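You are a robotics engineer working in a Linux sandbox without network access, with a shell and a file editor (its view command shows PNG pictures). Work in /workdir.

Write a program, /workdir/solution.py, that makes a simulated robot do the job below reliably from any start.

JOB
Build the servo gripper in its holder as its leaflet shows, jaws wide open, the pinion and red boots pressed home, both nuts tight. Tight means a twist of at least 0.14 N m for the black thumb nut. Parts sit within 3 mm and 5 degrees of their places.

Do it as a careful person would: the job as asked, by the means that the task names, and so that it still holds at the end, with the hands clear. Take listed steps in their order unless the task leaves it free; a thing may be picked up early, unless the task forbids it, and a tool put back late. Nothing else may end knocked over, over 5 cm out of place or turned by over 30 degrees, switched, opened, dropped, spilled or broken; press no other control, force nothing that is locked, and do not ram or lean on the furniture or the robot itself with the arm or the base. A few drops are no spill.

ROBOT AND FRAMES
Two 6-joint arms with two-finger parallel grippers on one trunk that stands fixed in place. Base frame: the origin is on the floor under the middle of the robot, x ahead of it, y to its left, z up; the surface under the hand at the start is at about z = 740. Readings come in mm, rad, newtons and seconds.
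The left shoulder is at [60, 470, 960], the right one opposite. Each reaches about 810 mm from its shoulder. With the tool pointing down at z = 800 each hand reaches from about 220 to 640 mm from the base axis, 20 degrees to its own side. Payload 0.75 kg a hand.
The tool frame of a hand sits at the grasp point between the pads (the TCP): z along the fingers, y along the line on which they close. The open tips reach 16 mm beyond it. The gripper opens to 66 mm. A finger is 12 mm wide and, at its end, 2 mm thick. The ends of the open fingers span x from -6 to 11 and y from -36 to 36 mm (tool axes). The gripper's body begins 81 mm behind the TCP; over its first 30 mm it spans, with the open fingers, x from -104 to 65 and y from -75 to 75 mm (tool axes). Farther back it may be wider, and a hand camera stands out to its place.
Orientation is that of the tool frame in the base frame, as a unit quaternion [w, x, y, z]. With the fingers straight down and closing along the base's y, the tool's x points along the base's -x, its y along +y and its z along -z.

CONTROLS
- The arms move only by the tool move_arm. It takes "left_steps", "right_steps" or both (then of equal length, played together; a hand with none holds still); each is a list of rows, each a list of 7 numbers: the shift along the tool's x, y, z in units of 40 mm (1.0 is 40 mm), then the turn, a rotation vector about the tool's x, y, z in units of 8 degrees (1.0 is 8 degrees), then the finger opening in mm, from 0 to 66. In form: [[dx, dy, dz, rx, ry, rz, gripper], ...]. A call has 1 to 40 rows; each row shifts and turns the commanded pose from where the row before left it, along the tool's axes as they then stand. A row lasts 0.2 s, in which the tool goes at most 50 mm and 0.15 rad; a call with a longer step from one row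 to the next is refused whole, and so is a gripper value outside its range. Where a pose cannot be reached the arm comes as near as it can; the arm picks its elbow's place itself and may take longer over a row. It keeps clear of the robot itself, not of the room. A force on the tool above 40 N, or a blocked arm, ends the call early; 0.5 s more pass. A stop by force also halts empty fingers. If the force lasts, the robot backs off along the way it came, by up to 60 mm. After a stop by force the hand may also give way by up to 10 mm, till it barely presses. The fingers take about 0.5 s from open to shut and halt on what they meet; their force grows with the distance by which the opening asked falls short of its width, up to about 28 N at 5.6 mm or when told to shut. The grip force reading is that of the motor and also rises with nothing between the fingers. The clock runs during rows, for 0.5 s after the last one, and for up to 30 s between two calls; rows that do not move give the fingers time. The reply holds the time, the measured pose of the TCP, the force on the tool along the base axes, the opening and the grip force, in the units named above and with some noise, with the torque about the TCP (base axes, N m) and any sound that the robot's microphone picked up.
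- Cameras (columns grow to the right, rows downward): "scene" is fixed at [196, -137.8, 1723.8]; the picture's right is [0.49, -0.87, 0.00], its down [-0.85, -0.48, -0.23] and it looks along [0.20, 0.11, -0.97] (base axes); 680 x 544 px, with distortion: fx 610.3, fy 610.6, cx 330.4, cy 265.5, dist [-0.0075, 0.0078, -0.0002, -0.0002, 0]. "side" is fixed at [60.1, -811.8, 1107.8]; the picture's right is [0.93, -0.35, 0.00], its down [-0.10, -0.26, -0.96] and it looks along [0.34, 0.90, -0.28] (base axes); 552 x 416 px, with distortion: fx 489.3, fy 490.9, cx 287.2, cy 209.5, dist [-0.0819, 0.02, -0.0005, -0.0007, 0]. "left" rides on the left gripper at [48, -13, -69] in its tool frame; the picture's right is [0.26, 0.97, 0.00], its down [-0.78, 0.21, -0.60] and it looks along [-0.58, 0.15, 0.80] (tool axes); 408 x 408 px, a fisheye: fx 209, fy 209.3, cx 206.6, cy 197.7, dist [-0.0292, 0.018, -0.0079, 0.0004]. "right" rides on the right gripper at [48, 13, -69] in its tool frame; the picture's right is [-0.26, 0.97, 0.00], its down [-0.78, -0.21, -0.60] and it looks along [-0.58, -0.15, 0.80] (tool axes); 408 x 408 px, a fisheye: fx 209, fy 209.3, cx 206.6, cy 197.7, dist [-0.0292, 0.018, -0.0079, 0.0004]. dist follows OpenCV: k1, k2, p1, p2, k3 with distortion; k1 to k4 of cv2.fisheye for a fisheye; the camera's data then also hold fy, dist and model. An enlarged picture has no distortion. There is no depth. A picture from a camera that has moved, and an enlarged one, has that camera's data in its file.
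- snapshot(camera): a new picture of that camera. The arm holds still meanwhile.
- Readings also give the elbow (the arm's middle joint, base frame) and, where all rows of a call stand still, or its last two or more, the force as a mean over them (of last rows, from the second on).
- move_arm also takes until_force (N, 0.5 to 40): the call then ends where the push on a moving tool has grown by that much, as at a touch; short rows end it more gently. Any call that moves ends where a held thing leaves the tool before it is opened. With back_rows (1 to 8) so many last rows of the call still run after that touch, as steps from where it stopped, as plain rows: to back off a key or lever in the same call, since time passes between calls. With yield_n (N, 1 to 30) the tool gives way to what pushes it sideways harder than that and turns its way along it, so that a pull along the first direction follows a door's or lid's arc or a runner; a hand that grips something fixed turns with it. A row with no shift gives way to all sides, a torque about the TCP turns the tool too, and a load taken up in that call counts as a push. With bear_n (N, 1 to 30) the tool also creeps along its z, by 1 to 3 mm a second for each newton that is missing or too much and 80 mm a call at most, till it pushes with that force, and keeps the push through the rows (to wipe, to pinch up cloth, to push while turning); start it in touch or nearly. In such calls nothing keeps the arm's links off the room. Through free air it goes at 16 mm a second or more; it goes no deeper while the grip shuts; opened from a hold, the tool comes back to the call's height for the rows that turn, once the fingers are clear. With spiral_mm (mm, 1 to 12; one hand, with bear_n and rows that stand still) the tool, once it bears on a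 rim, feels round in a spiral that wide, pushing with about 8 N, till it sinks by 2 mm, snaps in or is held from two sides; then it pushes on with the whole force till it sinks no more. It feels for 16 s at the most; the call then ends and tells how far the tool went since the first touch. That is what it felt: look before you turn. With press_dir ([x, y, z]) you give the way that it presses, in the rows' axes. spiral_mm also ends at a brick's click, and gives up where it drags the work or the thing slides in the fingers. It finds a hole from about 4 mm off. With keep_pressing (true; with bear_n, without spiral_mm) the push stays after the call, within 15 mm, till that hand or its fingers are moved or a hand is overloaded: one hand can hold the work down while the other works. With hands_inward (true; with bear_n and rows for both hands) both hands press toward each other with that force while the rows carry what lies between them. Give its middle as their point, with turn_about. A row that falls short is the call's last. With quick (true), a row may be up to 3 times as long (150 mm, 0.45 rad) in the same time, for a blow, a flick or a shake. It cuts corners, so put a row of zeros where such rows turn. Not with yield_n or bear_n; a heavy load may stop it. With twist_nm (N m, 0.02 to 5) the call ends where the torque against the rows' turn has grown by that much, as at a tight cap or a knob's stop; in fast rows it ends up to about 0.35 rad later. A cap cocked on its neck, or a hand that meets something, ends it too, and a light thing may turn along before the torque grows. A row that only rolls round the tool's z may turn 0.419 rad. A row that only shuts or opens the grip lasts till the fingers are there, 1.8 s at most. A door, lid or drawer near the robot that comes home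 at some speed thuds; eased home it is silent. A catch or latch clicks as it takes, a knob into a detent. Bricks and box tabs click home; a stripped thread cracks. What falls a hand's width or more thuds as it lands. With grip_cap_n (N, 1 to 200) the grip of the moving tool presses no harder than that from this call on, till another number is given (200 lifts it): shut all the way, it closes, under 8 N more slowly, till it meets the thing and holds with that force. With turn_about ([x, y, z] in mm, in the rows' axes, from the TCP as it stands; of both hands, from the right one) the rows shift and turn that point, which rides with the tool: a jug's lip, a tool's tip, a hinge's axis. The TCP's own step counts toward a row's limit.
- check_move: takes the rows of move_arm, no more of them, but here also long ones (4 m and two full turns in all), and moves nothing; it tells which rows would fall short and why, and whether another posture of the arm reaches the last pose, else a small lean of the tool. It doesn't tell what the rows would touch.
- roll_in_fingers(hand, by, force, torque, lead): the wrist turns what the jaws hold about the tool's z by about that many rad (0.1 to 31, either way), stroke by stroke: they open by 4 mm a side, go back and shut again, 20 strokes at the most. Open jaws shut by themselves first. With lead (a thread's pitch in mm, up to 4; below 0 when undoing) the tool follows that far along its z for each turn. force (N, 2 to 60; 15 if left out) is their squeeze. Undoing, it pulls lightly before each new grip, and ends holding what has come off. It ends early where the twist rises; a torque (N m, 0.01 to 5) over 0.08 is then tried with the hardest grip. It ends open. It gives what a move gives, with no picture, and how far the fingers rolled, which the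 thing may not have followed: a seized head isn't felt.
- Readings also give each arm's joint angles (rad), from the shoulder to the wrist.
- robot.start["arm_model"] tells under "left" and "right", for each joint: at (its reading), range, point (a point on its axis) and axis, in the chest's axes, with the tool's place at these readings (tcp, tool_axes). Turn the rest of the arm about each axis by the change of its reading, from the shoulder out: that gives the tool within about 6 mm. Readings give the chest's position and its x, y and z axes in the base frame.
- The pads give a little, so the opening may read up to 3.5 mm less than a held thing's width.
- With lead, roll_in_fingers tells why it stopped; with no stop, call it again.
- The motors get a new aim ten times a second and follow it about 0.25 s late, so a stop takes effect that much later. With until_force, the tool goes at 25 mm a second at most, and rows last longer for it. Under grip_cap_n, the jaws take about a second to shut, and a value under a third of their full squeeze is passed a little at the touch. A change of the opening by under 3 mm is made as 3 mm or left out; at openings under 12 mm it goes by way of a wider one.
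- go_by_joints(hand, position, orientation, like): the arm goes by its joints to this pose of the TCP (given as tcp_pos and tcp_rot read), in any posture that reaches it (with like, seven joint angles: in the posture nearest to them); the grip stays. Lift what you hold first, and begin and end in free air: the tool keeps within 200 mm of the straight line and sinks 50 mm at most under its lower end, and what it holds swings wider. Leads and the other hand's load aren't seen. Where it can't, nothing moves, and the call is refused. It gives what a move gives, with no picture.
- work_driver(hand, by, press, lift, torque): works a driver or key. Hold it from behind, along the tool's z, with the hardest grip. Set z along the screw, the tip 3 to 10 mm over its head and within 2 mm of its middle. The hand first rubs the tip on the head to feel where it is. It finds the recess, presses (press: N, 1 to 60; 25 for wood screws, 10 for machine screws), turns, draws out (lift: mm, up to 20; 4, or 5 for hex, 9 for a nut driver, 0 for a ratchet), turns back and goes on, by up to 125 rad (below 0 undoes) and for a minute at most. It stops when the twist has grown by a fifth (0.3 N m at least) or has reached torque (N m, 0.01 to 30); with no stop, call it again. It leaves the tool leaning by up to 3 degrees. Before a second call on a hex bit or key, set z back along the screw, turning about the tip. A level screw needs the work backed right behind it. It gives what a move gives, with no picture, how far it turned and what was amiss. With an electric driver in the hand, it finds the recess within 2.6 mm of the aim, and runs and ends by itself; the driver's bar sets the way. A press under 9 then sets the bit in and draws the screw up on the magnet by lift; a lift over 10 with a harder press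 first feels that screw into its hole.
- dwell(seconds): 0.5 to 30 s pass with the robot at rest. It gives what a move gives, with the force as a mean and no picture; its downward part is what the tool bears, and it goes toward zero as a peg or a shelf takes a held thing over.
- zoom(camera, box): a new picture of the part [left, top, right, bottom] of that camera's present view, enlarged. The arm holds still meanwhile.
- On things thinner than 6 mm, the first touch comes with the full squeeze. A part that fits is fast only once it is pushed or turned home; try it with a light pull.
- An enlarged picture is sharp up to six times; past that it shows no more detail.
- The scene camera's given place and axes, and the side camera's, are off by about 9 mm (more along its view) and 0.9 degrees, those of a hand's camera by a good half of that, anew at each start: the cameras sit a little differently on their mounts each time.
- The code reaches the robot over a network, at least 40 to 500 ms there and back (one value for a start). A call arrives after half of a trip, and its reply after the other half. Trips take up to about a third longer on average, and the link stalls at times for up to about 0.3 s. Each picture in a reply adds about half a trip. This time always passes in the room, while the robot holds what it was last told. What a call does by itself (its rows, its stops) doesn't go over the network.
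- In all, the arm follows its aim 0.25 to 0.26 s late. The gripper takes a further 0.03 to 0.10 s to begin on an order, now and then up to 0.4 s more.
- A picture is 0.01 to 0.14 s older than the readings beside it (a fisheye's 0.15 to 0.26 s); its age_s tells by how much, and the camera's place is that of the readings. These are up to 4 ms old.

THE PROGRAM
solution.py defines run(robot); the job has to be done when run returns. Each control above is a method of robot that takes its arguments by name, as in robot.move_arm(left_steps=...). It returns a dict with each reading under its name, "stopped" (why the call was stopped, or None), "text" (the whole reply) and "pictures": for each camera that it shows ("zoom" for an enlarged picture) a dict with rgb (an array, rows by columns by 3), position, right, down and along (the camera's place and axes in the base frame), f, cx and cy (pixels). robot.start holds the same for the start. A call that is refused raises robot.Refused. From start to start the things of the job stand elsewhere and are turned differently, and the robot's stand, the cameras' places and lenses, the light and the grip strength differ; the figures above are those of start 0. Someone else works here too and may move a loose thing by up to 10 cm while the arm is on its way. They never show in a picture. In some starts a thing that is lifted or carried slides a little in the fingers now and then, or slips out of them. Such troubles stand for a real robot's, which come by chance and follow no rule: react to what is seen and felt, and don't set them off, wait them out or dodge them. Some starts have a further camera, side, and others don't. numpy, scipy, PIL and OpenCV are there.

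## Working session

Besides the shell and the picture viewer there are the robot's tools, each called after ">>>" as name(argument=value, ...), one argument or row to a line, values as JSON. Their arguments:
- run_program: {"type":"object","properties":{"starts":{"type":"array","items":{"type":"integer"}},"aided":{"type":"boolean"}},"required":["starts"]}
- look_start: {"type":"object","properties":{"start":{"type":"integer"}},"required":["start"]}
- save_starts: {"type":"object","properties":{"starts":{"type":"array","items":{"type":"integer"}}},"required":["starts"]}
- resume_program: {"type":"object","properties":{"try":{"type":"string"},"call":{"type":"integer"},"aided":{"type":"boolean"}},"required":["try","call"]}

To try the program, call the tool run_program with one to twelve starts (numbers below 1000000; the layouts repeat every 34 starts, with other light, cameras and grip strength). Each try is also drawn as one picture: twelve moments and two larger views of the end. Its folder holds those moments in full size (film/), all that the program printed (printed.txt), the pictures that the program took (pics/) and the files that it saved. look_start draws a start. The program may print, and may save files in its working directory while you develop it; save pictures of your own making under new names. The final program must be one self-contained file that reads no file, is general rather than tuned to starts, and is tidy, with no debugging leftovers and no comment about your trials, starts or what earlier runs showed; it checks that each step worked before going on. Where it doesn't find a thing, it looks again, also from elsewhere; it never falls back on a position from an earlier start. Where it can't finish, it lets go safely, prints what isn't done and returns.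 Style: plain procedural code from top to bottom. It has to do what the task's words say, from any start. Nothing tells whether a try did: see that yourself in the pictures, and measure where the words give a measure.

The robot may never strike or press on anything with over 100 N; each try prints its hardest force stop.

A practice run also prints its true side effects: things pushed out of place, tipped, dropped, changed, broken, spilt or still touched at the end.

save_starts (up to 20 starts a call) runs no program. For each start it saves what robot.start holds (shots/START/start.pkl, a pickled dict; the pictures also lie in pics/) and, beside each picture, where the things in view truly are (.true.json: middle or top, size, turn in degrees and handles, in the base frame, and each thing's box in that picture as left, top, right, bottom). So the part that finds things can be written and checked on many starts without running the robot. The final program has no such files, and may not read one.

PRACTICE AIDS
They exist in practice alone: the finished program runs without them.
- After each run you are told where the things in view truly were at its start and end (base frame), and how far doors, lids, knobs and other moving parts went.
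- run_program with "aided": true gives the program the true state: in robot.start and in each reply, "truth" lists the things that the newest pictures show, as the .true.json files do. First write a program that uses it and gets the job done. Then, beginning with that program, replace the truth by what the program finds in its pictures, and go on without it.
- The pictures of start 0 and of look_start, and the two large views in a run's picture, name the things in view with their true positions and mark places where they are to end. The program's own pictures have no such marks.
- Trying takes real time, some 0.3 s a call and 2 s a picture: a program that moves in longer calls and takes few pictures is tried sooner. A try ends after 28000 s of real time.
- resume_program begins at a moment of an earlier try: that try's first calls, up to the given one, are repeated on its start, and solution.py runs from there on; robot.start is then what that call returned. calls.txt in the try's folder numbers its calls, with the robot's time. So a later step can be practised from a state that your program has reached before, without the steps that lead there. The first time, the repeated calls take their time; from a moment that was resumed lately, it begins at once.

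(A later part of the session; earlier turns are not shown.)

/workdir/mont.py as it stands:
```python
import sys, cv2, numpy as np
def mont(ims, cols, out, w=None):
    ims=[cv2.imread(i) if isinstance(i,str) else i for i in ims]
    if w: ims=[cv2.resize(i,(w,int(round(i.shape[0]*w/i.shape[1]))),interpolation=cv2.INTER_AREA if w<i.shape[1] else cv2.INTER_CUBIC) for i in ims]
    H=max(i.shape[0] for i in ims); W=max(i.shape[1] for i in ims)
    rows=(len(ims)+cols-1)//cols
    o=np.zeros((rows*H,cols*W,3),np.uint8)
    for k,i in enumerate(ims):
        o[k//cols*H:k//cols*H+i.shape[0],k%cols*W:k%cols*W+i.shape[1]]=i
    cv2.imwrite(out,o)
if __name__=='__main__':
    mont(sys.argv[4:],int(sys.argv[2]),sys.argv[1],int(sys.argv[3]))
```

```bash
cd /workdir; cat src/c_models.py src/d_vision.py src/e_arm.py
```

```text
# ---------------------------------------------------------------------------
# The kit and the gripper. A part's frame has z up as it is built in, from its underside.
# ---------------------------------------------------------------------------

SIDES = (-1, 1)
STUD_Y = 33.0
TOOTH = 2 * np.pi / 24


def mirrored(side, near, far):
    return sorted([side * near, side * far])


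def holder_shape():
    """The housing in its holder; the origin is on the table under the servo's shaft."""
    pieces = [block(-42, -10.6, -42, 42, 4, 32.7), block(30.6, 42, -42, 42, 4, 32.7)]
    marks = []
    for side in SIDES:
        pieces += [block(-42, 42, *mirrored(side, 10.6, 42), 4, 32.7),
                   block(-42, 42, *mirrored(side, 27, 42), 32.7, 45),
                   cylinder(0, side * STUD_Y, 3, 45, 72.5, rims=()),
                   block(-48, 48, *mirrored(side, 43.3, 48), 0, 18),
                   block(*mirrored(side, 43.3, 48), -48, 48, 0, 18),
                   block(*mirrored(side, 48, 57.5), -47.7, 47.7, 0, 3)]
        marks += [circle(side * 53.5, y, 3.7, 3.3) for y in (-35.8, 35.8)]
        marks += [circle(0, side * STUD_Y, 2.7, 72.7)]
    return make_shape(pieces, marks, hidden=[block(-12, 32, -12, 12, 4, 7)])


def servo_shape():
    pieces = [block(-20, 20, -10, 10, 0, 35), block(-27, 27, -9, 9, 25.1, 27.4),
              cylinder(-10, 0, 3, 36, 42, rims=(1,))]
    return make_shape(pieces, [circle(a * 24.4, b * 5, 1.8, 27.4) for a in SIDES for b in SIDES])


def plate_shape():
    pieces, marks = [rounded_slab(50, 42, 5, 0, 4)], [circle(0, 0, 7.4, 4)]
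    for side in SIDES:
        pieces += [block(-50, 50, *mirrored(side, 20.4, 24.6), 4, 12),
                   block(*mirrored(side, 46.5, 50), -20.4, 20.4, 4, 10),
                   cylinder(0, side * STUD_Y, 8, 4, 12)]
        pieces += [block(*mirrored(end, 15, 46.5), *mirrored(side, 8.8, 11.2), 4, 5.5) for end in SIDES]
        marks.append(circle(0, side * STUD_Y, 3.3, 12))
    return make_shape(pieces, marks)


def pinion_shape():
    marks = [circle(0, 0, 5.1, 25)]
    for tooth in range(24):
        flanks = [[10.8, -1.0, 12.3], [12.9, -0.35, 12.3], [12.9, 0.35, 12.3], [10.8, 1.0, 12.3]]
        a, b, c, d = apply(turn_z(tooth * TOOTH), flanks)
        marks += [segment(a, b), segment(c, d)]
    pieces = [cylinder(0, 0, 6, 12.3, 24.1), cylinder(0, 0, 12.6, 4.5, 12.2, rims=())]
    return make_shape(pieces, marks, hidden=[cylinder(0, 0, 6, 0, 4.5)])


def rack_shape():
    """The origin is under the post's middle; the bar runs along -x with its teeth toward -y."""
    pieces = [block(-6, 6, -8, 8, 0, 48.8), block(-56, 6, 12, 20, 0, 7.6), block(-6, 6, 8, 12, 2.5, 7.6)]
    return make_shape(pieces, [outline(rectangle(-4.8, 4.8, -6.8, 6.8), 50)])


def cover_shape():
    holes = [circle(0, 0, 6.5, 8)] + [circle(0, side * STUD_Y, 3.3, 8) for side in SIDES]
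    return make_shape([rounded_slab(18, 42, 8, 0, 8)], holes)


def nut_shape():
    return make_shape([cylinder(0, 0, 10.7, 6, 14.9), cylinder(0, 0, 6.75, 0, 6)], [circle(0, 0, 9.6, 16)])


def boot_shape():
    return make_shape([block(-9.4, 9.4, -11.4, 11.4, 0, 24)], [outline(rectangle(-7.7, 7.7, -9.6, 9.6), 0)])


def finger_shape(side):
    """One finger of the shut gripper, in the tool frame."""
    mirror = np.array([1, side, 1])
    tip = np.array([[-0.9, 0, 16], [9.3, 0, 16], [9.3, 0.1, 16], [-0.9, 0.1, 16]])
    middle = np.array([[-14.4, 3.7, -22], [16.3, 3.7, -22], [16.3, 19.4, -22], [-14.4, 19.4, -22]])
    root = [(16.3, -22), (25, -31), (28, -38), (27, -44), (21, -50), (21, -81), (-22, -81), (-22, -45), (-14.4, -22)]
    root = np.array([[x, y, z] for x, z in root for y in (4.5, 24)])
    return make_shape([loft(tip * mirror, middle * mirror)], hidden=[{"corners": root * mirror}])


SHAPES = {"holder": holder_shape(), "servo": servo_shape(), "plate": plate_shape(), "pinion": pinion_shape(),
          "rack": rack_shape(), "cover": cover_shape(), "nut": nut_shape(), "boot": boot_shape()}
FINGERS = {side: finger_shape(side) for side in SIDES}


def surface_points(corners, spacing):
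    """Points on the lines between all corners of a convex solid, no closer together than needed."""
    shares = np.linspace(0, 1, int(np.ptp(corners, axis=0).max() / spacing) + 2)[:, None, None, None]
    points = (corners[:, None] * shares + corners * (1 - shares)).reshape(-1, 3)
    points = np.vstack([corners, points[depth_outside(join_solids([hull_planes(corners)]), points) > -0.3]])
    return points[np.sort(np.unique(np.round(points / spacing), axis=0, return_index=True)[1])]


def hand_points():
    """The gripper's bar, its two camera housings and the wrist."""
    solids = [block(-25, 25, -76, 76, -110, -80), block(38, 65, -25, 25, -86, -57),
              block(-104, -62, -23, 23, -125, -87), block(-45, 32, -32, 32, -235, -110)]
    return np.vstack([surface_points(solid["corners"], 22) for solid in solids])


TIP = np.array([4.2, 0.0, 15.0])
HAND_POINTS = hand_points()
FINGER_POINTS = np.vstack([surface_points(piece, spacing) for piece, spacing in zip(FINGERS[1]["pieces"], (3.5, 9))])


def finger_points(opening):
    return np.vstack([(FINGER_POINTS + [0, opening / 2, 0]) * [1, side, 1] for side in SIDES])


def finger_bodies(tool, opening):
    return [(FINGERS[side], tool @ shift(0, side * opening / 2, 0)) for side in SIDES]


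# ---------------------------------------------------------------------------
# Finding a known shape in a picture. A body is a pair (shape, pose).
# ---------------------------------------------------------------------------

def make_view(picture):
    """An enlarged picture with its lens and its colour gradients."""
    rgb = cv2.GaussianBlur(np.asarray(picture["rgb"], np.float32), (0, 0), 0.8)
    red, green, blue = np.moveaxis(rgb, 2, 0)
    tones = np.dstack([(red + green + blue) / 3, (red - green) * 0.9, (red + green - 2 * blue) * 0.5])
    level = cv2.GaussianBlur(tones[..., 0], (0, 0), 7)[..., None] + 25
    gradients = np.dstack([cv2.Sobel(tones, cv2.CV_32F, 1, 0), cv2.Sobel(tones, cv2.CV_32F, 0, 1)]) / (8 * level)
    grain = float(np.median(np.linalg.norm(gradients[::3, ::3], axis=2)))
    return {"rgb": rgb, "gradients": gradients, "faint": 0.003 + 1.5 * grain,
            "f": picture["f"], "centre": np.array([picture["cx"], picture["cy"]]),
            "size": np.array(rgb.shape[1::-1])}


def project(view, points):
    """Pixels of points that are given in the camera's frame."""
    return points[..., :2] / np.maximum(points[..., 2:], 1e-3) * view["f"] + view["centre"]


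def sample(image, pixels):
    pixels = np.asarray(pixels, np.float32)
    flat = pixels.reshape(-1, 2)
    padded = np.vstack([flat, np.zeros((-len(flat) % 256 + 256, 2), np.float32)]).reshape(-1, 256, 2)
    values = cv2.remap(image, padded, None, cv2.INTER_LINEAR, borderMode=cv2.BORDER_REPLICATE)
    return values.reshape(-1, *image.shape[2:])[:len(flat)].reshape(*pixels.shape[:-1], *image.shape[2:])


def in_picture(view, points, margin=3):
    pixels = project(view, points)
    return (points[:, 2] > 10) & np.all((pixels > margin) & (pixels < view["size"] - 1 - margin), axis=1)


def blocked(bodies, points, grow=-0.2):
    """Whether the bodies stand between the camera and each point (all in the camera's frame)."""
    result = np.zeros(len(points), bool)
    for shape, pose in bodies:
        planes, starts = shape["solids"]
        normals = planes[:, :3] @ pose[:3, :3].T
        at_camera = planes[:, 3] - normals @ pose[:3, 3] - grow
        rate = points @ normals.T
        rate[np.abs(rate) < 1e-9] = 1e-9
        crossing = -at_camera / rate
        enter = np.maximum.reduceat(np.where(rate < 0, crossing, 0), starts, axis=1)
        leave = np.minimum.reduceat(np.where(rate > 0, crossing, 1), starts, axis=1)
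        result |= np.any(np.maximum(enter, 0) < np.minimum(leave, 1), axis=1)
    return result


def seen_edges(view, bodies, screens=(), most=600):
    """Edge samples of the bodies that nothing hides, in the camera's frame."""
    edges = []
    for shape, pose in bodies:
        eye = inverse(pose)[:3, 3]
        own = [shape["edges"]]
        for x, y, radius, z0, z1 in shape["rounds"]:
            away = np.hypot(eye[0] - x, eye[1] - y)
            if away > 1.2 * radius:
                for side in (-1, 1):
                    a = np.arctan2(eye[1] - y, eye[0] - x) + side * np.arccos(radius / away)
                    foot = [x + radius * np.cos(a), y + radius * np.sin(a)]
                    own.append(segment([*foot, z0], [*foot, z1]))
        own = np.vstack(own)
        edges.append(np.hstack([apply(pose, own[:, :3]), own[:, 3:] @ pose[:3, :3].T]))
    edges = np.vstack(edges)
    edges = edges[in_picture(view, edges[:, :3])]
    edges = edges[np.linalg.norm(np.cross(unit(edges[:, :3]), edges[:, 3:]), axis=1) > 0.25]
    edges = edges[::1 + len(edges) // (3 * most)]
    edges = edges[~blocked(bodies, edges[:, :3])]
    edges = edges[~blocked(screens, edges[:, :3], grow=0.6)]
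    return edges[::1 + len(edges) // (2 * most)]


def edge_pixels(view, edges):
    """Where the edge samples lie in the picture, and their normals there."""
    pixels = project(view, edges[:, :3])
    along = unit(project(view, edges[:, :3] + 0.1 * edges[:, 3:]) - pixels)
    return pixels, along[:, ::-1] * [1, -1]


def edge_strength(view, pixels, normals):
    """Change of colour across the normals, and the part of it that runs the wrong way."""
    gradient = np.concatenate([sample(view["gradients"][..., :3], pixels),
                               sample(view["gradients"][..., 3:], pixels)], axis=-1)
    nx, ny = normals[..., :1], normals[..., 1:]
    across = np.linalg.norm(gradient[..., :3] * nx + gradient[..., 3:] * ny, axis=-1)
    along = np.linalg.norm(gradient[..., :3] * ny - gradient[..., 3:] * nx, axis=-1)
    return across, along


def match_edges(view, pixels, normals, reach):
    """For each sample the offset to the likeliest edge along its normal, and its merit."""
    offsets = np.arange(-24, 25) * max(0.5, reach / 20)
    offsets = offsets[np.abs(offsets) <= reach + 1]
    across, along = edge_strength(view, pixels[:, None] + offsets[:, None] * normals[:, None], normals[:, None])
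    clear = np.maximum(across - 1.3 * along, 0)
    merit = clear ** 2 / (clear ** 2 + view["faint"] ** 2) * (0.75 + 0.25 * clear / (clear + 8 * view["faint"]))
    merit[:, 1:-1] *= (across[:, 1:-1] >= across[:, :-2]) & (across[:, 1:-1] >= across[:, 2:])
    merit[:, [0, -1]] = 0
    best = np.clip(np.argmax(merit * np.exp(-(offsets / reach) ** 2), axis=1), 1, len(offsets) - 2)
    rows = np.arange(len(pixels))
    before, at, after = (across[rows, best + k] for k in (-1, 0, 1))
    fine = np.clip((before - after) / (2 * np.minimum(before - 2 * at + after, -1e-9)), -0.5, 0.5)
    return offsets[best] + fine * (offsets[1] - offsets[0]), merit[rows, best]


def pixel_slopes(view, points, normals, pivot):
    """How far samples move along their normals for small shifts and turns about the pivot."""
    depth = points[:, 2:]
    pull = np.hstack([normals, -np.sum(normals * points[:, :2], axis=1, keepdims=True) / depth]) * view["f"] / depth
    return np.hstack([pull @ pivot[:3, :3], np.cross(points - pivot[:3, 3], pull) @ pivot[:3, :3]])


def fit_edges(view, bodies, pivot, doubt, screens=(), start=None, reaches=(9, 6, 4, 3, 2, 2)):
    """Move the bodies as one, about the pivot, till their edges lie on the picture's.

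    All poses are in the camera's frame. doubt is the covariance of the given place, along the
    pivot's axes. Gives the motion, the share of edges found, and the information that they hold.
    """
    motion, trust = np.eye(4) if start is None else start, np.linalg.inv(doubt)
    result = {"motion": motion, "six": np.zeros(6), "found": 0.0, "count": 0, "information": np.zeros((6, 6))}
    for reach in reaches:
        edges = seen_edges(view, [(shape, motion @ pose) for shape, pose in bodies], screens)
        if len(edges) < 12:
            return dict(result, found=0.0)
        pixels, normals = edge_pixels(view, edges)
        offset, merit = match_edges(view, pixels, normals, reach)
        slopes = pixel_slopes(view, edges[:, :3], normals, motion @ pivot)
        so_far = to_six(inverse(pivot) @ motion @ pivot)
        worth = min(1.0, 40 / len(edges)) / max(0.5, reach / 5) ** 2
        step = np.zeros(6)
        for width in (1.2, 0.8, 0.6, 0.5):
            left_over = (offset - slopes @ step) / max(width * reach, 1.2)
            weight = worth * merit * np.maximum(1 - left_over ** 2, 0) ** 2
            information = slopes.T @ (slopes * weight[:, None])
            step = np.linalg.solve(information + trust, slopes.T @ (weight * offset) - trust @ so_far)
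        motion = motion @ pivot @ from_six(step) @ inverse(pivot)
        near = np.exp(-((offset - slopes @ step) / 1.3) ** 2)
        result = {"motion": motion, "six": to_six(inverse(pivot) @ motion @ pivot),
                  "found": float(np.mean(merit * near)), "count": len(edges), "information": information}
    return result


def direction_maps(view, coarse):
    """For eight edge directions, how well an edge near each pixel agrees (every coarse-th pixel)."""
    if ("maps", coarse) not in view:
        gx, gy = view["gradients"][..., :3], view["gradients"][..., 3:]
        xx, xy, yy = (gx * gx).sum(2), (gx * gy).sum(2), (gy * gy).sum(2)
        maps = []
        for a in np.arange(8) * np.pi / 8:
            across = xx * np.cos(a) ** 2 + xy * np.sin(2 * a) + yy * np.sin(a) ** 2
            clear = np.maximum(across - 4 * (xx + yy - across), 0).astype(np.float32)
            merit = cv2.dilate(clear / (clear + (2 * view["faint"]) ** 2), np.ones((coarse | 1, coarse | 1)))
            maps.append(cv2.GaussianBlur(merit, (0, 0), 0.6 * coarse)[::coarse, ::coarse])
        view["maps", coarse] = np.array(maps, np.float32)
    return view["maps", coarse]


def best_shift(view, pixels, normals, radius, coarse=3):
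    """The shift in the picture, within the radius, that puts the most samples on edges."""
    span = int(radius / coarse) + 1
    maps = np.pad(direction_maps(view, coarse), ((0, 0), (span, span + 1), (span, span + 1)))
    bins = np.round(np.arctan2(normals[:, 1], normals[:, 0]) * 8 / np.pi).astype(int) % 8
    score = np.zeros((2 * span + 1, 2 * span + 1), np.float32)
    for (column, row), which in zip(np.round(pixels / coarse).astype(int), bins):
        score += maps[which, row:row + 2 * span + 1, column:column + 2 * span + 1]
    steps = np.arange(-span, span + 1)
    score *= (1 - 0.12 * (steps[:, None] ** 2 + steps ** 2) / span ** 2) / len(pixels)
    row, column = np.unravel_index(np.argmax(score), score.shape)
    return np.array([steps[column], steps[row]]) * coarse, float(score[row, column])


def locate(view, bodies, pivot, doubt, screens=(), starts=None, radius=0.0, keep=3):
    """Like fit_edges, from several starting motions, each first slid by up to radius mm."""
    trials = []
    for start in starts or [np.eye(4)]:
        edges = seen_edges(view, [(shape, start @ pose) for shape, pose in bodies], screens, most=150)
        if len(edges) < 12:
            continue
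        middle = np.median(edges[:, :3], axis=0)
        moved, score = best_shift(view, *edge_pixels(view, edges), radius * view["f"] / middle[2])
        target = unit(middle + [*(moved * middle[2] / view["f"]), 0]) * np.linalg.norm(middle)
        trials.append((score, shift(target - middle) @ start))
    trials.sort(key=lambda trial: -trial[0])
    fits = [fit_edges(view, bodies, pivot, doubt, screens, start) for _, start in trials[:keep]]
    fits.append(fit_edges(view, bodies, pivot, doubt, screens, (starts or [None])[0]))
    return max(fits, key=lambda fit: fit["found"] * min(1.0, fit["count"] / 40))


# ---------------------------------------------------------------------------
# The arm's kinematics. Six joint angles, from the shoulder to the wrist.
# ---------------------------------------------------------------------------

HANDS = ("left", "right")
UPPER_ARM, FOREARM, HAND_LENGTH, ELBOW_BEND = 305.9, 300.0, 199.7, 0.196


def about_z(angle):
    c, s = np.cos(angle), np.sin(angle)
    return np.array([[c, -s, 0], [s, c, 0], [0, 0, 1]])


def about_y(angle):
    c, s = np.cos(angle), np.sin(angle)
    return np.array([[c, 0, s], [0, 1, 0], [-s, 0, c]])


def arm_frames(arm, joints):
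    """The tool's pose, and the axis of each joint with a point on it."""
    way, shoulder = arm["way"], arm["shoulder"]
    base = about_z(way * joints[0])
    elbow = shoulder + (base @ about_y(joints[1] + ELBOW_BEND))[:, 2] * UPPER_ARM
    fore = base @ about_y(joints[1] + joints[2])
    wrist = elbow + fore[:, 2] * FOREARM
    rolled = fore @ about_z(way * joints[3])
    pose = np.eye(4)
    pose[:3, :3] = rolled @ about_y(joints[4]) @ about_z(way * joints[5])
    pose[:3, 3] = wrist + pose[:3, 2] * HAND_LENGTH
    axes = np.array([way * UP, base[:, 1], base[:, 1], way * fore[:, 2], rolled[:, 1], way * pose[:3, 2]])
    return pose, axes, np.array([shoulder, shoulder, elbow, wrist, wrist, wrist])


def tool_pose(arm, joints):
    return arm_frames(arm, joints)[0]


def jacobian(arm, joints):
    """Shift (mm) and turn (rad) of the tool, along the base axes, for each joint."""
    pose, axes, points = arm_frames(arm, joints)
    return np.vstack([np.cross(axes, pose[:3, 3] - points).T, axes.T])


def joints_for(arm, pose):
    """The elbow-up posture for a pose, or None where it is out of reach."""
    wrist = pose[:3, 3] - pose[:3, 2] * HAND_LENGTH - arm["shoulder"]
    reach = np.linalg.norm(wrist)
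    if not 60 < reach < UPPER_ARM + FOREARM - 0.5:
        return None
    heading, slope = np.arctan2(wrist[1], wrist[0]), np.arccos(wrist[2] / reach)
    upper = slope - np.arccos((UPPER_ARM ** 2 + reach ** 2 - FOREARM ** 2) / (2 * UPPER_ARM * reach))
    fore = slope + np.arccos((FOREARM ** 2 + reach ** 2 - UPPER_ARM ** 2) / (2 * FOREARM * reach))
    rest = (about_z(heading) @ about_y(fore)).T @ pose[:3, :3]
    way = arm["way"]
    return np.array([way * heading, upper - ELBOW_BEND, fore - upper + ELBOW_BEND,
                     way * np.arctan2(rest[1, 2], rest[0, 2]), np.arccos(np.clip(rest[2, 2], -1, 1)),
                     way * np.arctan2(rest[2, 1], -rest[2, 0])])
```

```bash
cd /workdir; cat src/f_calibration.py src/g_motion.py
```

```text
# ---------------------------------------------------------------------------
# Where everything truly is. One estimate holds the holder's place, each joint's
# offset and each camera's mounting; pictures of known shapes refine it.
# ---------------------------------------------------------------------------

UNKNOWNS = {"holder": slice(0, 4), "left joints": slice(4, 10), "right joints": slice(10, 16),
            "left": slice(16, 22), "right": slice(22, 28), "scene": slice(28, 34), "side": slice(34, 40)}
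JOINT_OFFSETS = np.array([0.9, 0.4, 0.6, 2.2, 1.2, 3.0]) * DEG
ARM_PLAY = spread(0.35, 0.12)


def camera_pose(picture):
    pose = shift(picture["position"])
    left, _, right = np.linalg.svd(np.column_stack([picture["right"], picture["down"], picture["along"]]))
    pose[:3, :3] = left @ right
    return pose


def read_pose(reply, hand):
    w, *vector = unit(reply[hand + "_tcp_rot"])
    return shift(reply[hand + "_tcp_pos"]) @ turn(unit(vector) * 2 * np.arctan2(np.linalg.norm(vector), w))


def start_work(robot):
    """Everything that the program keeps track of."""
    start = robot.start
    chest = np.array(start["chest position"])
    lenses = {name: {"pose": camera_pose(picture), "f": picture["f"], "fisheye": name in HANDS,
                     "centre": np.array([picture["cx"], picture["cy"]]), "size": picture["rgb"].shape[1::-1]}
              for name, picture in start["pictures"].items()}
    work = {"robot": robot, "lenses": lenses, "parts": [], "arms": {}, "estimate": np.zeros(40)}
    for hand, way in zip(HANDS, SIDES):
        model = start["arm_model"][hand]
        arm = {"hand": hand, "way": way, "shoulder": chest + model["point"][1],
               "limits": np.delete(model["range"], 2, axis=0), "grip": start[hand + "_opening"],
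               "mount": inverse(read_pose(start, hand)) @ lenses[hand]["pose"], "slack": np.zeros(6), "holds": None}
        work["arms"][hand] = arm
        take_readings(arm, start)
    on_hand, fixed = np.diag(spread([3.5, 3.5, 8], 0.45)), np.diag(spread([6, 6, 14], 0.7))
    work["doubt"] = np.diag([900, 900, 900, 0.1, *JOINT_OFFSETS ** 2, *JOINT_OFFSETS ** 2,
                             *on_hand, *on_hand, *fixed, *fixed])
    return work


def take_readings(arm, reply):
    """The pose reading is finer than the joint readings, except for its turn."""
    hand = arm["hand"]
    joints = np.delete(reply[hand + "_joint angles"], 2)
    error = to_six(read_pose(reply, hand) @ inverse(tool_pose(arm, joints)))
    error[:3] = reply[hand + "_tcp_pos"] - tool_pose(arm, joints)[:3, 3]
    scale = np.array([1, 1, 1, 80, 80, 80]) / 0.06
    slopes = jacobian(arm, joints) * scale[:, None]
    arm["joints"] = joints + np.linalg.solve(slopes.T @ slopes + np.eye(6) / 0.0006 ** 2, slopes.T @ (error * scale))
    arm["opening"] = reply[hand + "_opening"]
    arm["force"], arm["torque"] = np.array(reply[hand + "_wrist_force"]), np.array(reply[hand + "_torque"])


def known(work, name, estimate=None):
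    return (work["estimate"] if estimate is None else estimate)[UNKNOWNS[name]]


def holder_pose(work, estimate=None):
    x, y, z, yaw = known(work, "holder", estimate)
    return shift(x, y, z) @ turn_z(yaw)


def table_height(work):
    return known(work, "holder")[2]


def true_joints(work, arm):
    return arm["joints"] + known(work, arm["hand"] + " joints")


def true_tool(work, arm):
    return tool_pose(arm, true_joints(work, arm))


def true_mount(work, arm, estimate=None):
    return arm["mount"] @ from_six(known(work, arm["hand"], estimate))


def true_camera(work, view, estimate=None):
    """The true pose of the camera that took a view."""
    name = view["camera"]
    if name not in HANDS:
        return view["pose"] @ from_six(known(work, name, estimate))
    arm = work["arms"][name]
    return tool_pose(arm, view["joints"] + known(work, name + " joints", estimate)) @ true_mount(work, arm, estimate)


def take_view(work, camera, points=None, margin=8.0):
    """An enlarged picture that holds the given points of the room, or all that the camera sees."""
    lens, arm = work["lenses"][camera], work["arms"].get(camera)
    view = {"camera": camera, "pose": lens["pose"], "joints": arm["joints"] if arm else None}
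    border = 60 if arm else 0
    low, high = np.array([border, border]), np.array(lens["size"]) - border
    if points is not None:
        points = apply(inverse(true_camera(work, view)), points)
        sideways = np.linalg.norm(points[:, :2], axis=1, keepdims=True) + 1e-9
        angle = np.arctan2(sideways, points[:, 2:])
        pixels = points[:, :2] / sideways * lens["f"] * (angle if arm else np.tan(np.minimum(angle, 1.4)))
        pixels = np.clip(pixels + lens["centre"], low, high)
        half = np.maximum(np.ptp(pixels, axis=0) / 2 + margin * lens["f"] / np.linalg.norm(points, axis=1).mean(), 34)
        middle = np.clip((pixels.min(axis=0) + pixels.max(axis=0)) / 2, low + 34, high - 34)
        low, high = np.maximum(middle - half, low), np.minimum(middle + half, high)
    picture = work["robot"].zoom(camera=camera, box=[int(v) for v in (*low, *high)])["pictures"]["zoom"]
    view.update(make_view(picture), pose=camera_pose(picture))
    if arm:
        joints = joints_for(arm, view["pose"] @ inverse(arm["mount"]))
        if joints is not None and np.abs(joints - arm["joints"]).max() < 0.05:
            view["joints"] = joints
    return view


def placed(pose, bodies):
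    return [(shape, pose @ own) for shape, own in bodies]


def refine(work, view, bodies, pose_for, play, screens=(), least=0.4):
    """Fit bodies whose pose before the camera follows from the estimate, and learn from the fit."""
    estimate, doubt = work["estimate"], work["doubt"]
    pose = pose_for(estimate)
    back = inverse(pose)
    slopes = np.column_stack([to_six(back @ pose_for(estimate + step)) / 1e-4 for step in np.eye(len(estimate)) * 1e-4])
    expected = slopes @ doubt @ slopes.T + play
    starts, sizes, axes = [np.eye(4)], *np.linalg.eigh(expected * np.outer(*[[1, 1, 1, 60, 60, 60]] * 2))
    for size, axis in zip(sizes, axes.T):
        for sign in SIDES * int(size > 4):
            starts.append(pose @ from_six(sign * 1.2 * np.sqrt(size) * axis / [1, 1, 1, 60, 60, 60]) @ back)
    radius = 2.5 * np.sqrt(np.trace(expected[:3, :3]))
    fit = locate(view, placed(pose, bodies), pose, expected, screens, starts, radius, keep=min(4, len(starts) // 2))
    surprise = fit["six"] @ np.linalg.solve(expected, fit["six"])
    fit["good"] = fit["found"] > least and fit["count"] > 40 and surprise < 45
    note("refine", view["camera"], "found %.2f n %d surprise %.1f" % (fit["found"], fit["count"], surprise), six(from_six(fit["six"])))  #D
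    sketch(view, "refine", placed(fit["motion"] @ pose, bodies), screens)  #D
    if fit["good"]:
        gain, information = doubt @ slopes.T, fit["information"]
        work["estimate"] = estimate + gain @ np.linalg.solve(expected, fit["six"])
        doubt = doubt - gain @ information @ np.linalg.solve(np.eye(6) + expected @ information, gain.T)
        work["doubt"] = (doubt + doubt.T) / 2
    return fit


def hand_screens(work, view, load=True):
    """The fingers, and what they hold, in the frame of their own camera."""
    arm = work["arms"].get(view["camera"])
    if arm is None:
        return []
    tool = inverse(true_mount(work, arm))
    screens = finger_bodies(tool, arm["opening"])
    if load and arm["holds"]:
        screens.append((SHAPES[arm["holds"]["kind"]], tool @ arm["in hand"]))
    return screens


def look_at_fingers(work, arm):
    """Learn how the hand's camera sits, from the open fingers."""
    bodies = finger_bodies(np.eye(4), arm["opening"])
    tips = [[x, side * 45, z] for side in SIDES for x, z in ((12, 16), (-8, -8))]
    view = take_view(work, arm["hand"], apply(true_tool(work, arm), tips), margin=10)
    return refine(work, view, bodies, lambda estimate: inverse(true_mount(work, arm, estimate)),
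                  spread(0.4, 0.3))["good"]


def built_bodies(work):
    """The holder and the parts that are built in, in the holder's frame."""
    return [(SHAPES["holder"], np.eye(4))] + [(SHAPES[part["kind"]], part["seat"]) for part in work["parts"]
                                              if part["state"] == "built"]


def loose_bodies(work, but=None):
    return [(SHAPES[part["kind"]], part["pose"]) for part in work["parts"]
            if part["state"] == "loose" and part["pose"] is not None and part is not but]


def look_at_holder(work, camera):
    """Refine the estimate by a picture of the holder; the parts on it only hide it."""
    unsure = np.sqrt(np.diag(work["doubt"])[UNKNOWNS["holder"]][0]) > 5
    unsure |= camera in HANDS and np.diag(work["doubt"])[UNKNOWNS[camera + " joints"]].max() > DEG ** 2
    view = take_view(work, camera, apply(holder_pose(work), SHAPES["holder"]["corners"]), 25 if unsure else 4)
    to_camera = inverse(true_camera(work, view))
    screens = hand_screens(work, view) + placed(to_camera @ holder_pose(work), built_bodies(work)[1:])
    return refine(work, view, built_bodies(work)[:1],
                  lambda estimate: inverse(true_camera(work, view, estimate)) @ holder_pose(work, estimate),
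                  ARM_PLAY, screens + placed(to_camera, loose_bodies(work)))


# ---------------------------------------------------------------------------
# Moving. A joint stands still until its command leads it by the friction band,
# so each command is sent that far ahead, in the direction that the joint goes.
# ---------------------------------------------------------------------------

FRICTION_BAND = np.array([0.0015, 0.013, 0.008, 0.003, 0.005, 0.003])
SAFE_REACH = 592.0
WIDE_OPEN = 66.0


def send(work, arm, commands, grips, **options):
    """Play joint commands, one to a row after the first. Gives why it stopped, or None."""
    poses = [tool_pose(arm, joints) for joints in commands]
    steps = [to_six(inverse(a) @ b) / [40, 40, 40, 8 * DEG, 8 * DEG, 8 * DEG] for a, b in zip(poses, poses[1:])]
    rows = [[*map(float, step), float(np.clip(grip, 0, WIDE_OPEN))] for step, grip in zip(steps, grips)]
    before, stopped = arm["joints"], None
    for first in range(0, len(rows), 40):
        reply = work["robot"].move_arm(**{arm["hand"] + "_steps": rows[first:first + 40]}, **options)
        for each in work["arms"].values():
            take_readings(each, reply)
        stopped = reply["stopped"]
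        if stopped:
            break
    arm["grip"] = rows[-1][6]
    lag = arm["slack"] + commands[-1] - commands[0] - (arm["joints"] - before)
    far = np.abs(commands[-1] - commands[0]).max() > 0.25
    arm["slack"] = commands[-1] - arm["goal"] if far else lag
    if stopped:
        arm["slack"] = np.zeros(6)
    return stopped


def follow(work, arm, path, grip=None, rest=True, **options):
    """Go through true joint angles, one to a row. With rest, take the lead back at the end."""
    path = np.vstack([arm["joints"], np.array(path) - known(work, arm["hand"] + " joints")])
    lead = np.clip(arm["slack"], -FRICTION_BAND, FRICTION_BAND)
    arm["slack"] = lead if np.abs(arm["slack"] - lead).max() < 0.012 else arm["slack"]
    commands = [path[0] + arm["slack"]]
    for row in range(1, len(path)):
        ahead = path[min(row + 1, len(path) - 1)] - path[row - 1]
        lead = np.where(np.abs(ahead) > 0.0007, np.sign(ahead) * FRICTION_BAND, lead)
        commands.append(path[row] + lead)
    if rest:
        commands += [commands[-1], path[-1]]
    arm["goal"] = path[-1]
    return send(work, arm, commands, [arm["grip"] if grip is None else grip] * len(commands), **options)


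def paced(arm, joints_at, pace, least=1):
    """Joint angles along a way that runs from 0 to 1, at no more than pace mm a row, eased at both ends."""
    shares = np.linspace(0, 1, 25)
    joints = np.unwrap([joints_at(share) for share in shares], axis=0)
    poses = [tool_pose(arm, q) for q in joints]
    steps = np.array([to_six(inverse(a) @ b) for a, b in zip(poses, poses[1:])])
    effort = np.max([np.linalg.norm(steps[:, :3], axis=1) / pace,
                     np.linalg.norm(steps[:, 3:], axis=1) / min(0.115, pace / 150),
                     np.abs(np.diff(joints, axis=0)).max(axis=1) / 0.2], axis=0)
    effort = np.concatenate([[0], np.cumsum(effort + 1e-9)])
    speeds = np.ones(max(least, int(np.ceil(effort[-1] + (1 if effort[-1] > 3 else 0)))))
    speeds[[0, -1]] = 0.5 if effort[-1] > 3 else 1
    along = np.interp(np.cumsum(speeds) / speeds.sum() * effort[-1], effort, shares)
    return np.column_stack([np.interp(along, shares, column) for column in joints.T])


def within_reach(arm, pose, reach=SAFE_REACH):
    """The pose, drawn level toward the shoulder as far as the reach needs."""
    wrist = pose[:3, 3] - pose[:3, 2] * HAND_LENGTH - arm["shoulder"]
    excess = np.hypot(*wrist[:2]) - np.sqrt(max(reach ** 2 - wrist[2] ** 2, 1))
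    return shift(-max(excess, 0) * unit(wrist * [1, 1, 0])) @ pose


def reachable_joints(arm, pose):
    return joints_for(arm, within_reach(arm, pose, UPPER_ARM + FOREARM - 3))


def straight(arm, start, end, pace):
    return paced(arm, lambda share: reachable_joints(arm, between(start, end, share)), pace)


def glide(work, arm, pose, pace=12.0, **options):
    """Straight to a true pose of the tool."""
    return follow(work, arm, straight(arm, true_tool(work, arm), pose, pace), **options)


def miss(work, arm, pose, point=None):
    """How far the point (by default between the fingertips) and the tool's turn are from the pose."""
    tool, point = true_tool(work, arm), TIP if point is None else point
    return apply(pose, point) - apply(tool, point), to_six(pose @ inverse(tool))[3:]


def settle(work, arm, pose, point=None, across=0.5, height=1.2, tries=4):
    """Small corrections till the point is at its place. Joints that are hard to nudge are spared."""
    point = TIP if point is None else point
    for _ in range(tries):
        offset, angle = miss(work, arm, pose, point)
        note("settle", offset.round(1), (angle / DEG).round(1), (arm["slack"] * 1000).round())  #D
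        if np.hypot(*offset[:2]) < across and abs(offset[2]) < height and np.linalg.norm(angle) < 0.8 * DEG:
            return True
        joints = true_joints(work, arm)
        slopes, lever = jacobian(arm, joints), true_tool(work, arm)[:3, :3] @ point
        slopes[:3] += np.cross(slopes[3:].T, lever).T
        scale = 1 / np.array([across, across, height, 0.6 * DEG, 0.6 * DEG, 0.4 * DEG])
        slopes, wanted = slopes * scale[:, None], np.concatenate([offset, angle]) * scale
        best = None
        for spared in ([1, 2], [1], [2], []):
            free = np.delete(np.arange(6), spared)
            step = np.zeros(6)
            step[free] = np.linalg.solve(slopes.T[free] @ slopes[:, free] + 900 * np.eye(len(free)),
                                         slopes.T[free] @ wanted)
            cost = np.sum((slopes @ step - wanted) ** 2) + 0.7 * len(free)
            best = min(best or (cost, step), (cost, step), key=lambda choice: choice[0])
        if np.abs(best[1]).max() > 0.05:
            stopped = glide(work, arm, pose, 6.0)
        else:
            stopped = follow(work, arm, [joints + best[1]])
        if stopped:
            return False
    note("settle left", miss(work, arm, pose, point)[0].round(1))  #D
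    return False


def set_grip(work, arm, opening, rows=1, **options):
    arm["goal"] = arm["joints"]
    send(work, arm, [arm["joints"] + arm["slack"]] * (rows + 1), [opening] * rows, **options)
    return arm["opening"]


def lowest_point(arm, pose):
    points = [HAND_POINTS, finger_points(arm["opening"])[::7]]
    if arm["holds"]:
        points.append(apply(arm["in hand"], SHAPES[arm["holds"]["kind"]]["corners"]))
    return (np.vstack(points) @ pose[2, :3]).min() + pose[2, 3]


def travel_height(work):
    tops = [apply(pose, shape["corners"])[:, 2].max() for shape, pose in built_bodies(work)]
    return table_height(work) + max(tops) + 18


def at_travel_height(work, arm, pose):
    return within_reach(arm, lifted(pose, max(0.0, travel_height(work) - lowest_point(arm, pose))))


def travel(work, arm, pose, grip=None):
    """Up till hand and load clear everything, over by the joints, and down to the pose."""
    start = true_tool(work, arm)
    first, last = at_travel_height(work, arm, start), at_travel_height(work, arm, pose)
    begin, end = reachable_joints(arm, first), reachable_joints(arm, last)
    begin[5] += 2 * np.pi * np.round((true_joints(work, arm)[5] - begin[5]) / (2 * np.pi))

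    def over(share):
        joints = begin + share * (end - begin)
        raised_joints = reachable_joints(arm, at_travel_height(work, arm, tool_pose(arm, joints)))
        return joints + wrap(raised_joints - joints)

    legs = [straight(arm, start, first, 22.0)] if first[2, 3] - start[2, 3] > 3 else []
    legs.append(paced(arm, over, 38.0))
    if np.linalg.norm(last[:3, 3] - pose[:3, 3]) > 1:
        legs.append(straight(arm, last, pose, 18.0))
    return follow(work, arm, np.vstack(legs), grip)


def tool_along(heading, lean, flipped=False):
    """The tool pointing down, leaning toward the heading; flipped, its camera is on the upper side."""
    return turn_z(heading) @ turn_y(np.pi - lean) @ turn_z(np.pi * flipped)


def park(work, arm):
    """Out of the way of the other arm and of the scene camera."""
    place = arm["shoulder"] + [235, 0, 70]
    pose = shift(place) @ tool_along(0, 0)
    if np.linalg.norm(true_tool(work, arm)[:3, 3] - place) > 40:
        travel(work, arm, pose, None if arm["holds"] else WIDE_OPEN)


def make_room(work, arm):
    for other in work["arms"].values():
        if other is not arm:
            park(work, other)
```

```bash
cd /workdir; cat src/h_planning.py src/k_steps.py devlib.py base.py t8.py
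```

```text
# ---------------------------------------------------------------------------
# Planning: which hand takes a part, and how, so that it can also build it in
# ---------------------------------------------------------------------------

# For each kind: the turns about its z that leave it the same, and how far above its seat it first meets something.
SYMMETRY = {"servo": 1, "plate": 2, "pinion": 24, "rack": 1, "cover": 2, "nut": 24, "boot": 2}
ENTRY = {"servo": 25.5, "plate": 28.0, "pinion": 4.5, "rack": 9.0, "cover": 16.0, "nut": 8.0, "boot": 20.5}

APPROACH_GAP, RELEASE_GAP, DETOUR_COST = 6.0, 3.0, 5.0

# Where the fingertips may take a part: x, y, z, the heading across the closing line, the width, and a cost.
HOLDS = {
    "servo": [(x, 0, 30.5, 0, 20, 0.02 * abs(x)) for x in (-8, 0, 10)] + [(0, 0, 31.5, 90, 40, 0.3)],
    "plate": [(x, 0, 8.6, 0, 49.2, 0.03 * x) for x in (15, 21, 30)],
    "pinion": [(0, 0, 18, 0, 12, 0)],
    "rack": [(0, 0, 26, 0, 16, 0), (0, 0, 26, 90, 12, 0.2)],
    "cover": [(0, y, 4.8, 90, 36, 0.03 * y) for y in (0, 12, 20, 27)],
    "nut": [(0, 0, 10.5, 0, 21.4, 0)],
    "boot": [(0, 0, 13, 0, 22.8, 0)],
}


def grasps_for(kind):
    """Poses of the tool in the part's frame, each with the width that it grips and a cost."""
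    grasps = []
    for x, y, z, heading, width, cost in HOLDS[kind]:
        for lean in np.arange(0 if SYMMETRY[kind] > 2 else -70, 71, 5):
            for flipped in (False, True):
                pose = shift(x, y, z) @ tool_along(heading * DEG, lean * DEG, flipped) @ shift(-TIP)
                grasps.append({"pose": pose, "width": width, "cost": cost + (lean / 40) ** 2})
    return grasps


def posture_cost(arm, pose):
    """How near a pose takes the arm to its limits; infinite beyond them."""
    joints = joints_for(arm, pose)
    if joints is None:
        return np.inf
    reach = np.linalg.norm(pose[:3, 3] - pose[:3, 2] * HAND_LENGTH - arm["shoulder"])
    room = np.minimum(joints - arm["limits"][:, 0], arm["limits"][:, 1] - joints).min()
    if reach > SAFE_REACH + 2 or room < 0.16 or joints[4] < 0.28 or abs(joints[3]) > 1.8:
        return np.inf
    return (max(reach - 550, 0) / 28) ** 2 + (max(0.6 - joints[4], 0) / 0.3) ** 2 + (max(0.45 - room, 0) / 0.25) ** 2


def obstacles(work, but=None):
    """Everything that stands on the table, as bodies in the room."""
    return placed(holder_pose(work), built_bodies(work)) + loose_bodies(work, but) + work["fixtures"]


def clearance(bodies, points, enough):
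    """The least distance of the points from the bodies, up to what is enough."""
    least = enough
    for shape, pose in bodies:
        own = (points - pose[:3, 3]) @ pose[:3, :3]
        near = np.all((own > shape["low"] - enough) & (own < shape["high"] + enough), axis=1)
        if near.any():
            least = min(least, depth_outside(shape["solids"], own[near]).min())
    return least


def swept(points, heights):
    return np.vstack([points + height * UP for height in heights])


def crowding_cost(work, bodies, own, pose, opening):
    """How near the hand comes to things on its way down to the pose; infinite where it would touch."""
    hand, fingers = apply(pose, HAND_POINTS), apply(pose, finger_points(opening))
    over_table = hand[:, 2].min() - table_height(work)
    if over_table < 12 or fingers[:, 2].min() < table_height(work) + 0.5:
        return np.inf
    hand_room = clearance(bodies + [own], swept(hand, (0, 30)), 25)
    finger_room = clearance(bodies, swept(fingers, (0, 10, 25)), 5)
    if hand_room < 9 or finger_room < 0.9 or clearance([own], swept(fingers, (0, 10, 25)), 1) < 0.5:
        return np.inf
    return ((25 - hand_room) / 12) ** 2 + ((5 - finger_room) / 3.5) ** 2 + (max(60 - over_table, 0) / 35) ** 2


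def best_hold(work, arm, kind, pose, grasp, bodies, gap):
    """The cheapest way to hold a part at a pose by a grasp: its cost, and the pose as it is then turned."""
    turned = [pose @ turn_z(2 * np.pi * k / SYMMETRY[kind]) for k in range(SYMMETRY[kind])]
    costs = [posture_cost(arm, each @ grasp["pose"]) for each in turned]
    best = (np.inf, pose)
    for k in np.argsort(costs):
        if costs[k] >= best[0]:
            break
        cost = costs[k] + crowding_cost(work, bodies, (SHAPES[kind], pose), turned[k] @ grasp["pose"],
                                        grasp["width"] + 2 * gap)
        best = (cost, turned[k]) if cost < best[0] else best
    return best


def holds_at(work, part, pose, gap):
    """All pairs of arm and grasp that work with the part at a pose, the cheapest first."""
    bodies, found = obstacles(work, but=part), []
    for arm in work["arms"].values():
        for grasp in grasps_for(part["kind"]):
            cost = best_hold(work, arm, part["kind"], pose, grasp, bodies, gap)[0] + grasp["cost"]
            if cost < np.inf:
                found.append((cost, arm, grasp))
    return sorted(found, key=lambda hold: hold[0])


def best_of(work, part, holds, pose, gap, bodies, limit=np.inf):
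    """Of holds that work elsewhere, the one that is cheapest when it also has to work at this pose."""
    best = (limit, None, None)
    for cost, arm, grasp in holds:
        if cost >= best[0]:
            break
        cost += best_hold(work, arm, part["kind"], pose, grasp, bodies, gap)[0]
        best = (cost, arm, grasp) if cost < best[0] else best
    return best


def free_spots(work, part):
    """Poses of the part, lying as it does, on free patches of the mat."""
    shape, bodies = SHAPES[part["kind"]], obstacles(work, but=part)
    middle = apply(part["pose"], (shape["low"] + shape["high"]) / 2) * [1, 1, 0]
    radius = np.linalg.norm((apply(part["pose"], shape["corners"]) - middle)[:, :2], axis=1).max()
    spots = []
    for x, y in work["mat"]:
        column = np.array([[x, y, table_height(work) + z] for z in (3, 12)])
        room = clearance(bodies, column, radius + 35) - radius
        if room > 14 and mat_room(work, x, y) > radius + 8:
            spots.append((-min(room, 35) + 0.08 * np.hypot(x - 340, y), x, y))
    chosen = []
    for _, x, y in sorted(spots):
        if len(chosen) < 14 and all(np.hypot(x - a, y - b) > 55 for a, b in chosen):
            chosen.append((x, y))
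    return [shift(x, y, 0) @ turn_z(angle) @ shift(-middle) @ part["pose"]
            for x, y in chosen for angle in np.arange(1 if SYMMETRY[part["kind"]] > 2 else 12) * 30 * DEG]


def plan(work, part, seat):
    """Arm and grasp, and the spot where the part has to be set down first (None: straight to its seat)."""
    bodies = obstacles(work, but=part)
    at_seat = holds_at(work, part, seat, RELEASE_GAP)
    if not at_seat:
        return None
    direct, arm, grasp = best_of(work, part, at_seat, part["pose"], APPROACH_GAP, bodies)
    best = (direct, arm, grasp, None)
    if direct > at_seat[0][0] + DETOUR_COST:
        at_part = holds_at(work, part, part["pose"], APPROACH_GAP)
        for spot in free_spots(work, part) if at_part else []:
            spent = DETOUR_COST / 2 + best_of(work, part, at_seat[:40], spot, APPROACH_GAP, bodies,
                                              best[0] - DETOUR_COST / 2 - at_part[0][0] / 2)[0]
            cost, arm, grasp = best_of(work, part, at_part[:40], spot, APPROACH_GAP, bodies, 2 * (best[0] - spent))
            if arm is not None and spent + cost / 2 < best[0] - 1e-6:
                best = (spent + cost / 2, arm, grasp, spot)
    note("plan", part["kind"], "seat %.1f direct %.1f best %.1f" % (at_seat[0][0], direct, best[0]), best[1] and best[1]["hand"], best[2] and describe(best[2]), None if best[3] is None else best[3][:2, 3].round())  #D
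    return best[1:] if best[1] is not None else None


SEATS = [("servo", shift(10, 0, 7.7)), ("plate", shift(0, 0, 45)), ("pinion", shift(0, 0, 45.5)),
         ("rack", shift(39.6, 0, 49)), ("rack", turn_z(np.pi) @ shift(39.6, 0, 49)), ("cover", shift(0, 0, 57)),
         ("nut", shift(0, STUD_Y, 65)), ("nut", shift(0, -STUD_Y, 65)),
         ("boot", shift(39.6, 0, 78.6)), ("boot", shift(-39.6, 0, 78.6))]
# development helpers, exec'd into the program's namespace
import pickle,os,json,sys,traceback,time as _time
DEV={'log':None,'t':0,'n':0,'calls':[],'truth':[],'sk':0,'sketch':True}
np.set_printoptions(suppress=True,linewidth=200,precision=2)
NAMES={'gripper housing':'holder','guide plate':'plate','gripper cover':'cover','gripper servo':'servo','rack jaw':'rack','pinion':'pinion','black thumb nut':'nut','finger boot':'boot'}
def note(*a):
    import re
    s=re.sub(r'\[ ','[',re.sub(' +',' ',' '.join(str(x) for x in a)))
    print('%d %.0f %s'%(DEV['n'],DEV['t'],s),file=DEV['log'] or sys.stdout,flush=True)
def six(T):
    x=to_six(T); x[3:]/=DEG; return x.round(1)
def describe(g):
    T=g['pose']; return 'at %s z %s x %s'%(apply(T,TIP).round(),T[:3,2].round(2),T[:3,0].round(2))
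def true_pose(n,ce,yaw):
    T=shift(ce[0],ce[1],740)@turn_z(yaw*DEG)
    if n=='rack': T=T@shift(25.5,-6.4,0)
    if n=='boot': T=T@shift(0,0,9.4)@turn_y(-np.pi/2)@shift(0,0,-12)
    return T
def draw(view,bodies,screens=(),scale=1,col=(255,255,0),im=None):
    if im is None: im=cv2.resize((255*(view['rgb'][...,::-1]/255)**.7).astype(np.uint8),None,fx=scale,fy=scale,interpolation=cv2.INTER_CUBIC)
    e=seen_edges(view,bodies,screens,most=1000) if bodies else []
    if len(e):
        px,n=edge_pixels(view,e)
        for u in px: cv2.circle(im,tuple(int(x) for x in np.round(((u+.5)*scale-.5)*16)),9,col,-1,cv2.LINE_AA,4)
    return im
def sketch(view,tag,bodies=(),screens=()):
    if not DEV['sketch']: return
    os.makedirs('dbg',exist_ok=True); im=draw(view,bodies,screens,1.25); DEV['sk']+=1
    cv2.putText(im,'%d %s'%(DEV['n'],tag),(3,14),0,.5,(255,255,255),1); cv2.imwrite('dbg/%04d_%03d_%s.jpg'%(DEV['n'],DEV['sk']%1000,tag.replace(' ','_')),im)
def truth(kind):
    return [(t['centre'],t['yaw'],t['tilt'],t['foot_top_z']) for t in DEV['truth'] if NAMES.get(t['name'])==kind]
def peek(work,tag,point=None,size=45):
    """pictures for my own eyes"""
    p=apply(holder_pose(work),[0,0,65]) if point is None else point
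    for cam in('side',):
        if cam in work['lenses']: sketch(take_view(work,cam,p+size*np.vstack([np.eye(3),-np.eye(3)]),0),'peek '+tag)
class Recorder:
    def __init__(s,robot): s.r=robot; s.start=robot.start; s.Refused=robot.Refused; DEV['truth']=robot.start.get('truth',[]); DEV['log']=open('log.txt','w'); DEV['calls'].append(('start',{},s.slim(robot.start)))
    def slim(s,r): return dict(r,pictures={k:{a:b for a,b in p.items() if a!='rgb'} for k,p in (r.get('pictures') or {}).items()})
    def __getattr__(s,name):
        def call(**kw):
            r=getattr(s.r,name)(**kw); DEV['n']+=1; DEV['t']=r.get('time',DEV['t']); DEV['truth']=r.get('truth',DEV['truth'])
            DEV['calls'].append((name,kw,s.slim(r))); DEV['last']=r
            extra=[l for l in r['text'].split('\n') if not l.startswith(('left_','right_','chest','time','left joints','right joints'))] if 'time' in r else []
            if extra: note('TEXT',' / '.join(extra)[:260])
            return r
        return call
def checkpoint(work,tag):
    note('CHECKPOINT',tag,'cpu %.0f'%_time.process_time()); pickle.dump({k:v for k,v in work.items() if k!='robot'},open('state_%d.pkl'%DEV['n'],'wb'))
def dev_run(robot,body):
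    rec=Recorder(robot)
    try: body(rec)
    except Exception: note(traceback.format_exc()); raise
    finally: note('END cpu %.0f'%_time.process_time()); pickle.dump(DEV['calls'],open('rec.pkl','wb'))
def survey_truth(work,T):
    t=[t for t in T if t['name']=='gripper housing'][0]
    work['estimate'][:4]=[*t['centre'][:2],740,t['yaw']*DEG]; work['doubt'][:4,:4]=np.diag([16,16,16,.0005])
    seen=set()
    for t in T:
        k=NAMES.get(t['name']); key=(k,tuple(t['centre']))
        if k and k!='holder' and key not in seen: seen.add(key); work['parts'].append(dict(kind=k,state='loose',pose=true_pose(k,t['centre'],t['yaw'])))
    hx,hy=work['estimate'][:2]
    a=np.array([[hx+168,y,740] for y in(hy-260,hy+260)]+[[hx+256,y,z] for y in(hy-260,hy+260) for z in(740,1010)])
    work['fixtures']=[(make_shape([{'corners':a,'edges':segment(a[0],a[1])}]),np.eye(4))]
    work['mat']=[(x,y) for x in np.arange(hx-230,hx+150,15) for y in np.arange(hy-200,hy+230,15)]
if 'mat_room' not in globals():
  def mat_room(work,x,y):
    hx,hy=work['estimate'][:2]; return min(x-hx+240,hx+160-x,y-hy+220,hy+230-y)
import os
os.environ.setdefault('OMP_NUM_THREADS','1'); os.environ.setdefault('OPENBLAS_NUM_THREADS','1')
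import pickle,sys,glob,re
import numpy as np
for f in sorted(glob.glob('/workdir/src/*.py'))+['/workdir/devlib.py']: exec(compile(open(f).read(),f,'exec'))
from mont import mont
DEV['sketch']=False
class Still:
    def __init__(s,n): s.start=pickle.load(open(f'/workdir/shots/{n}/start.pkl','rb'))
def all_truth(n):
    import json
    T=[]
    for f in glob.glob(f'/workdir/shots/{n}/pics/*.true.json'):
        j=json.load(open(f)); T+=j if isinstance(j,list) else j['things']
    return T
from base import *
import time
for n in map(int,sys.argv[1:]):
    work=start_work(Still(n)); survey_truth(work,all_truth(n)); print('start',n,work['estimate'][:2],len(work['parts']))
    for kind,seat in SEATS:
        c=[p for p in work['parts'] if p['kind']==kind and p['state']=='loose']
        if not c: work['parts'].append(dict(kind=kind,state='built',seat=seat)); continue
        t=time.time(); r=plan(work,c[0],holder_pose(work)@seat); 
        if r is None: print('  NONE',kind)
        if time.time()-t>3: print('   slow %.1f'%(time.time()-t))
        c[0].update(state='built',seat=seat)
```

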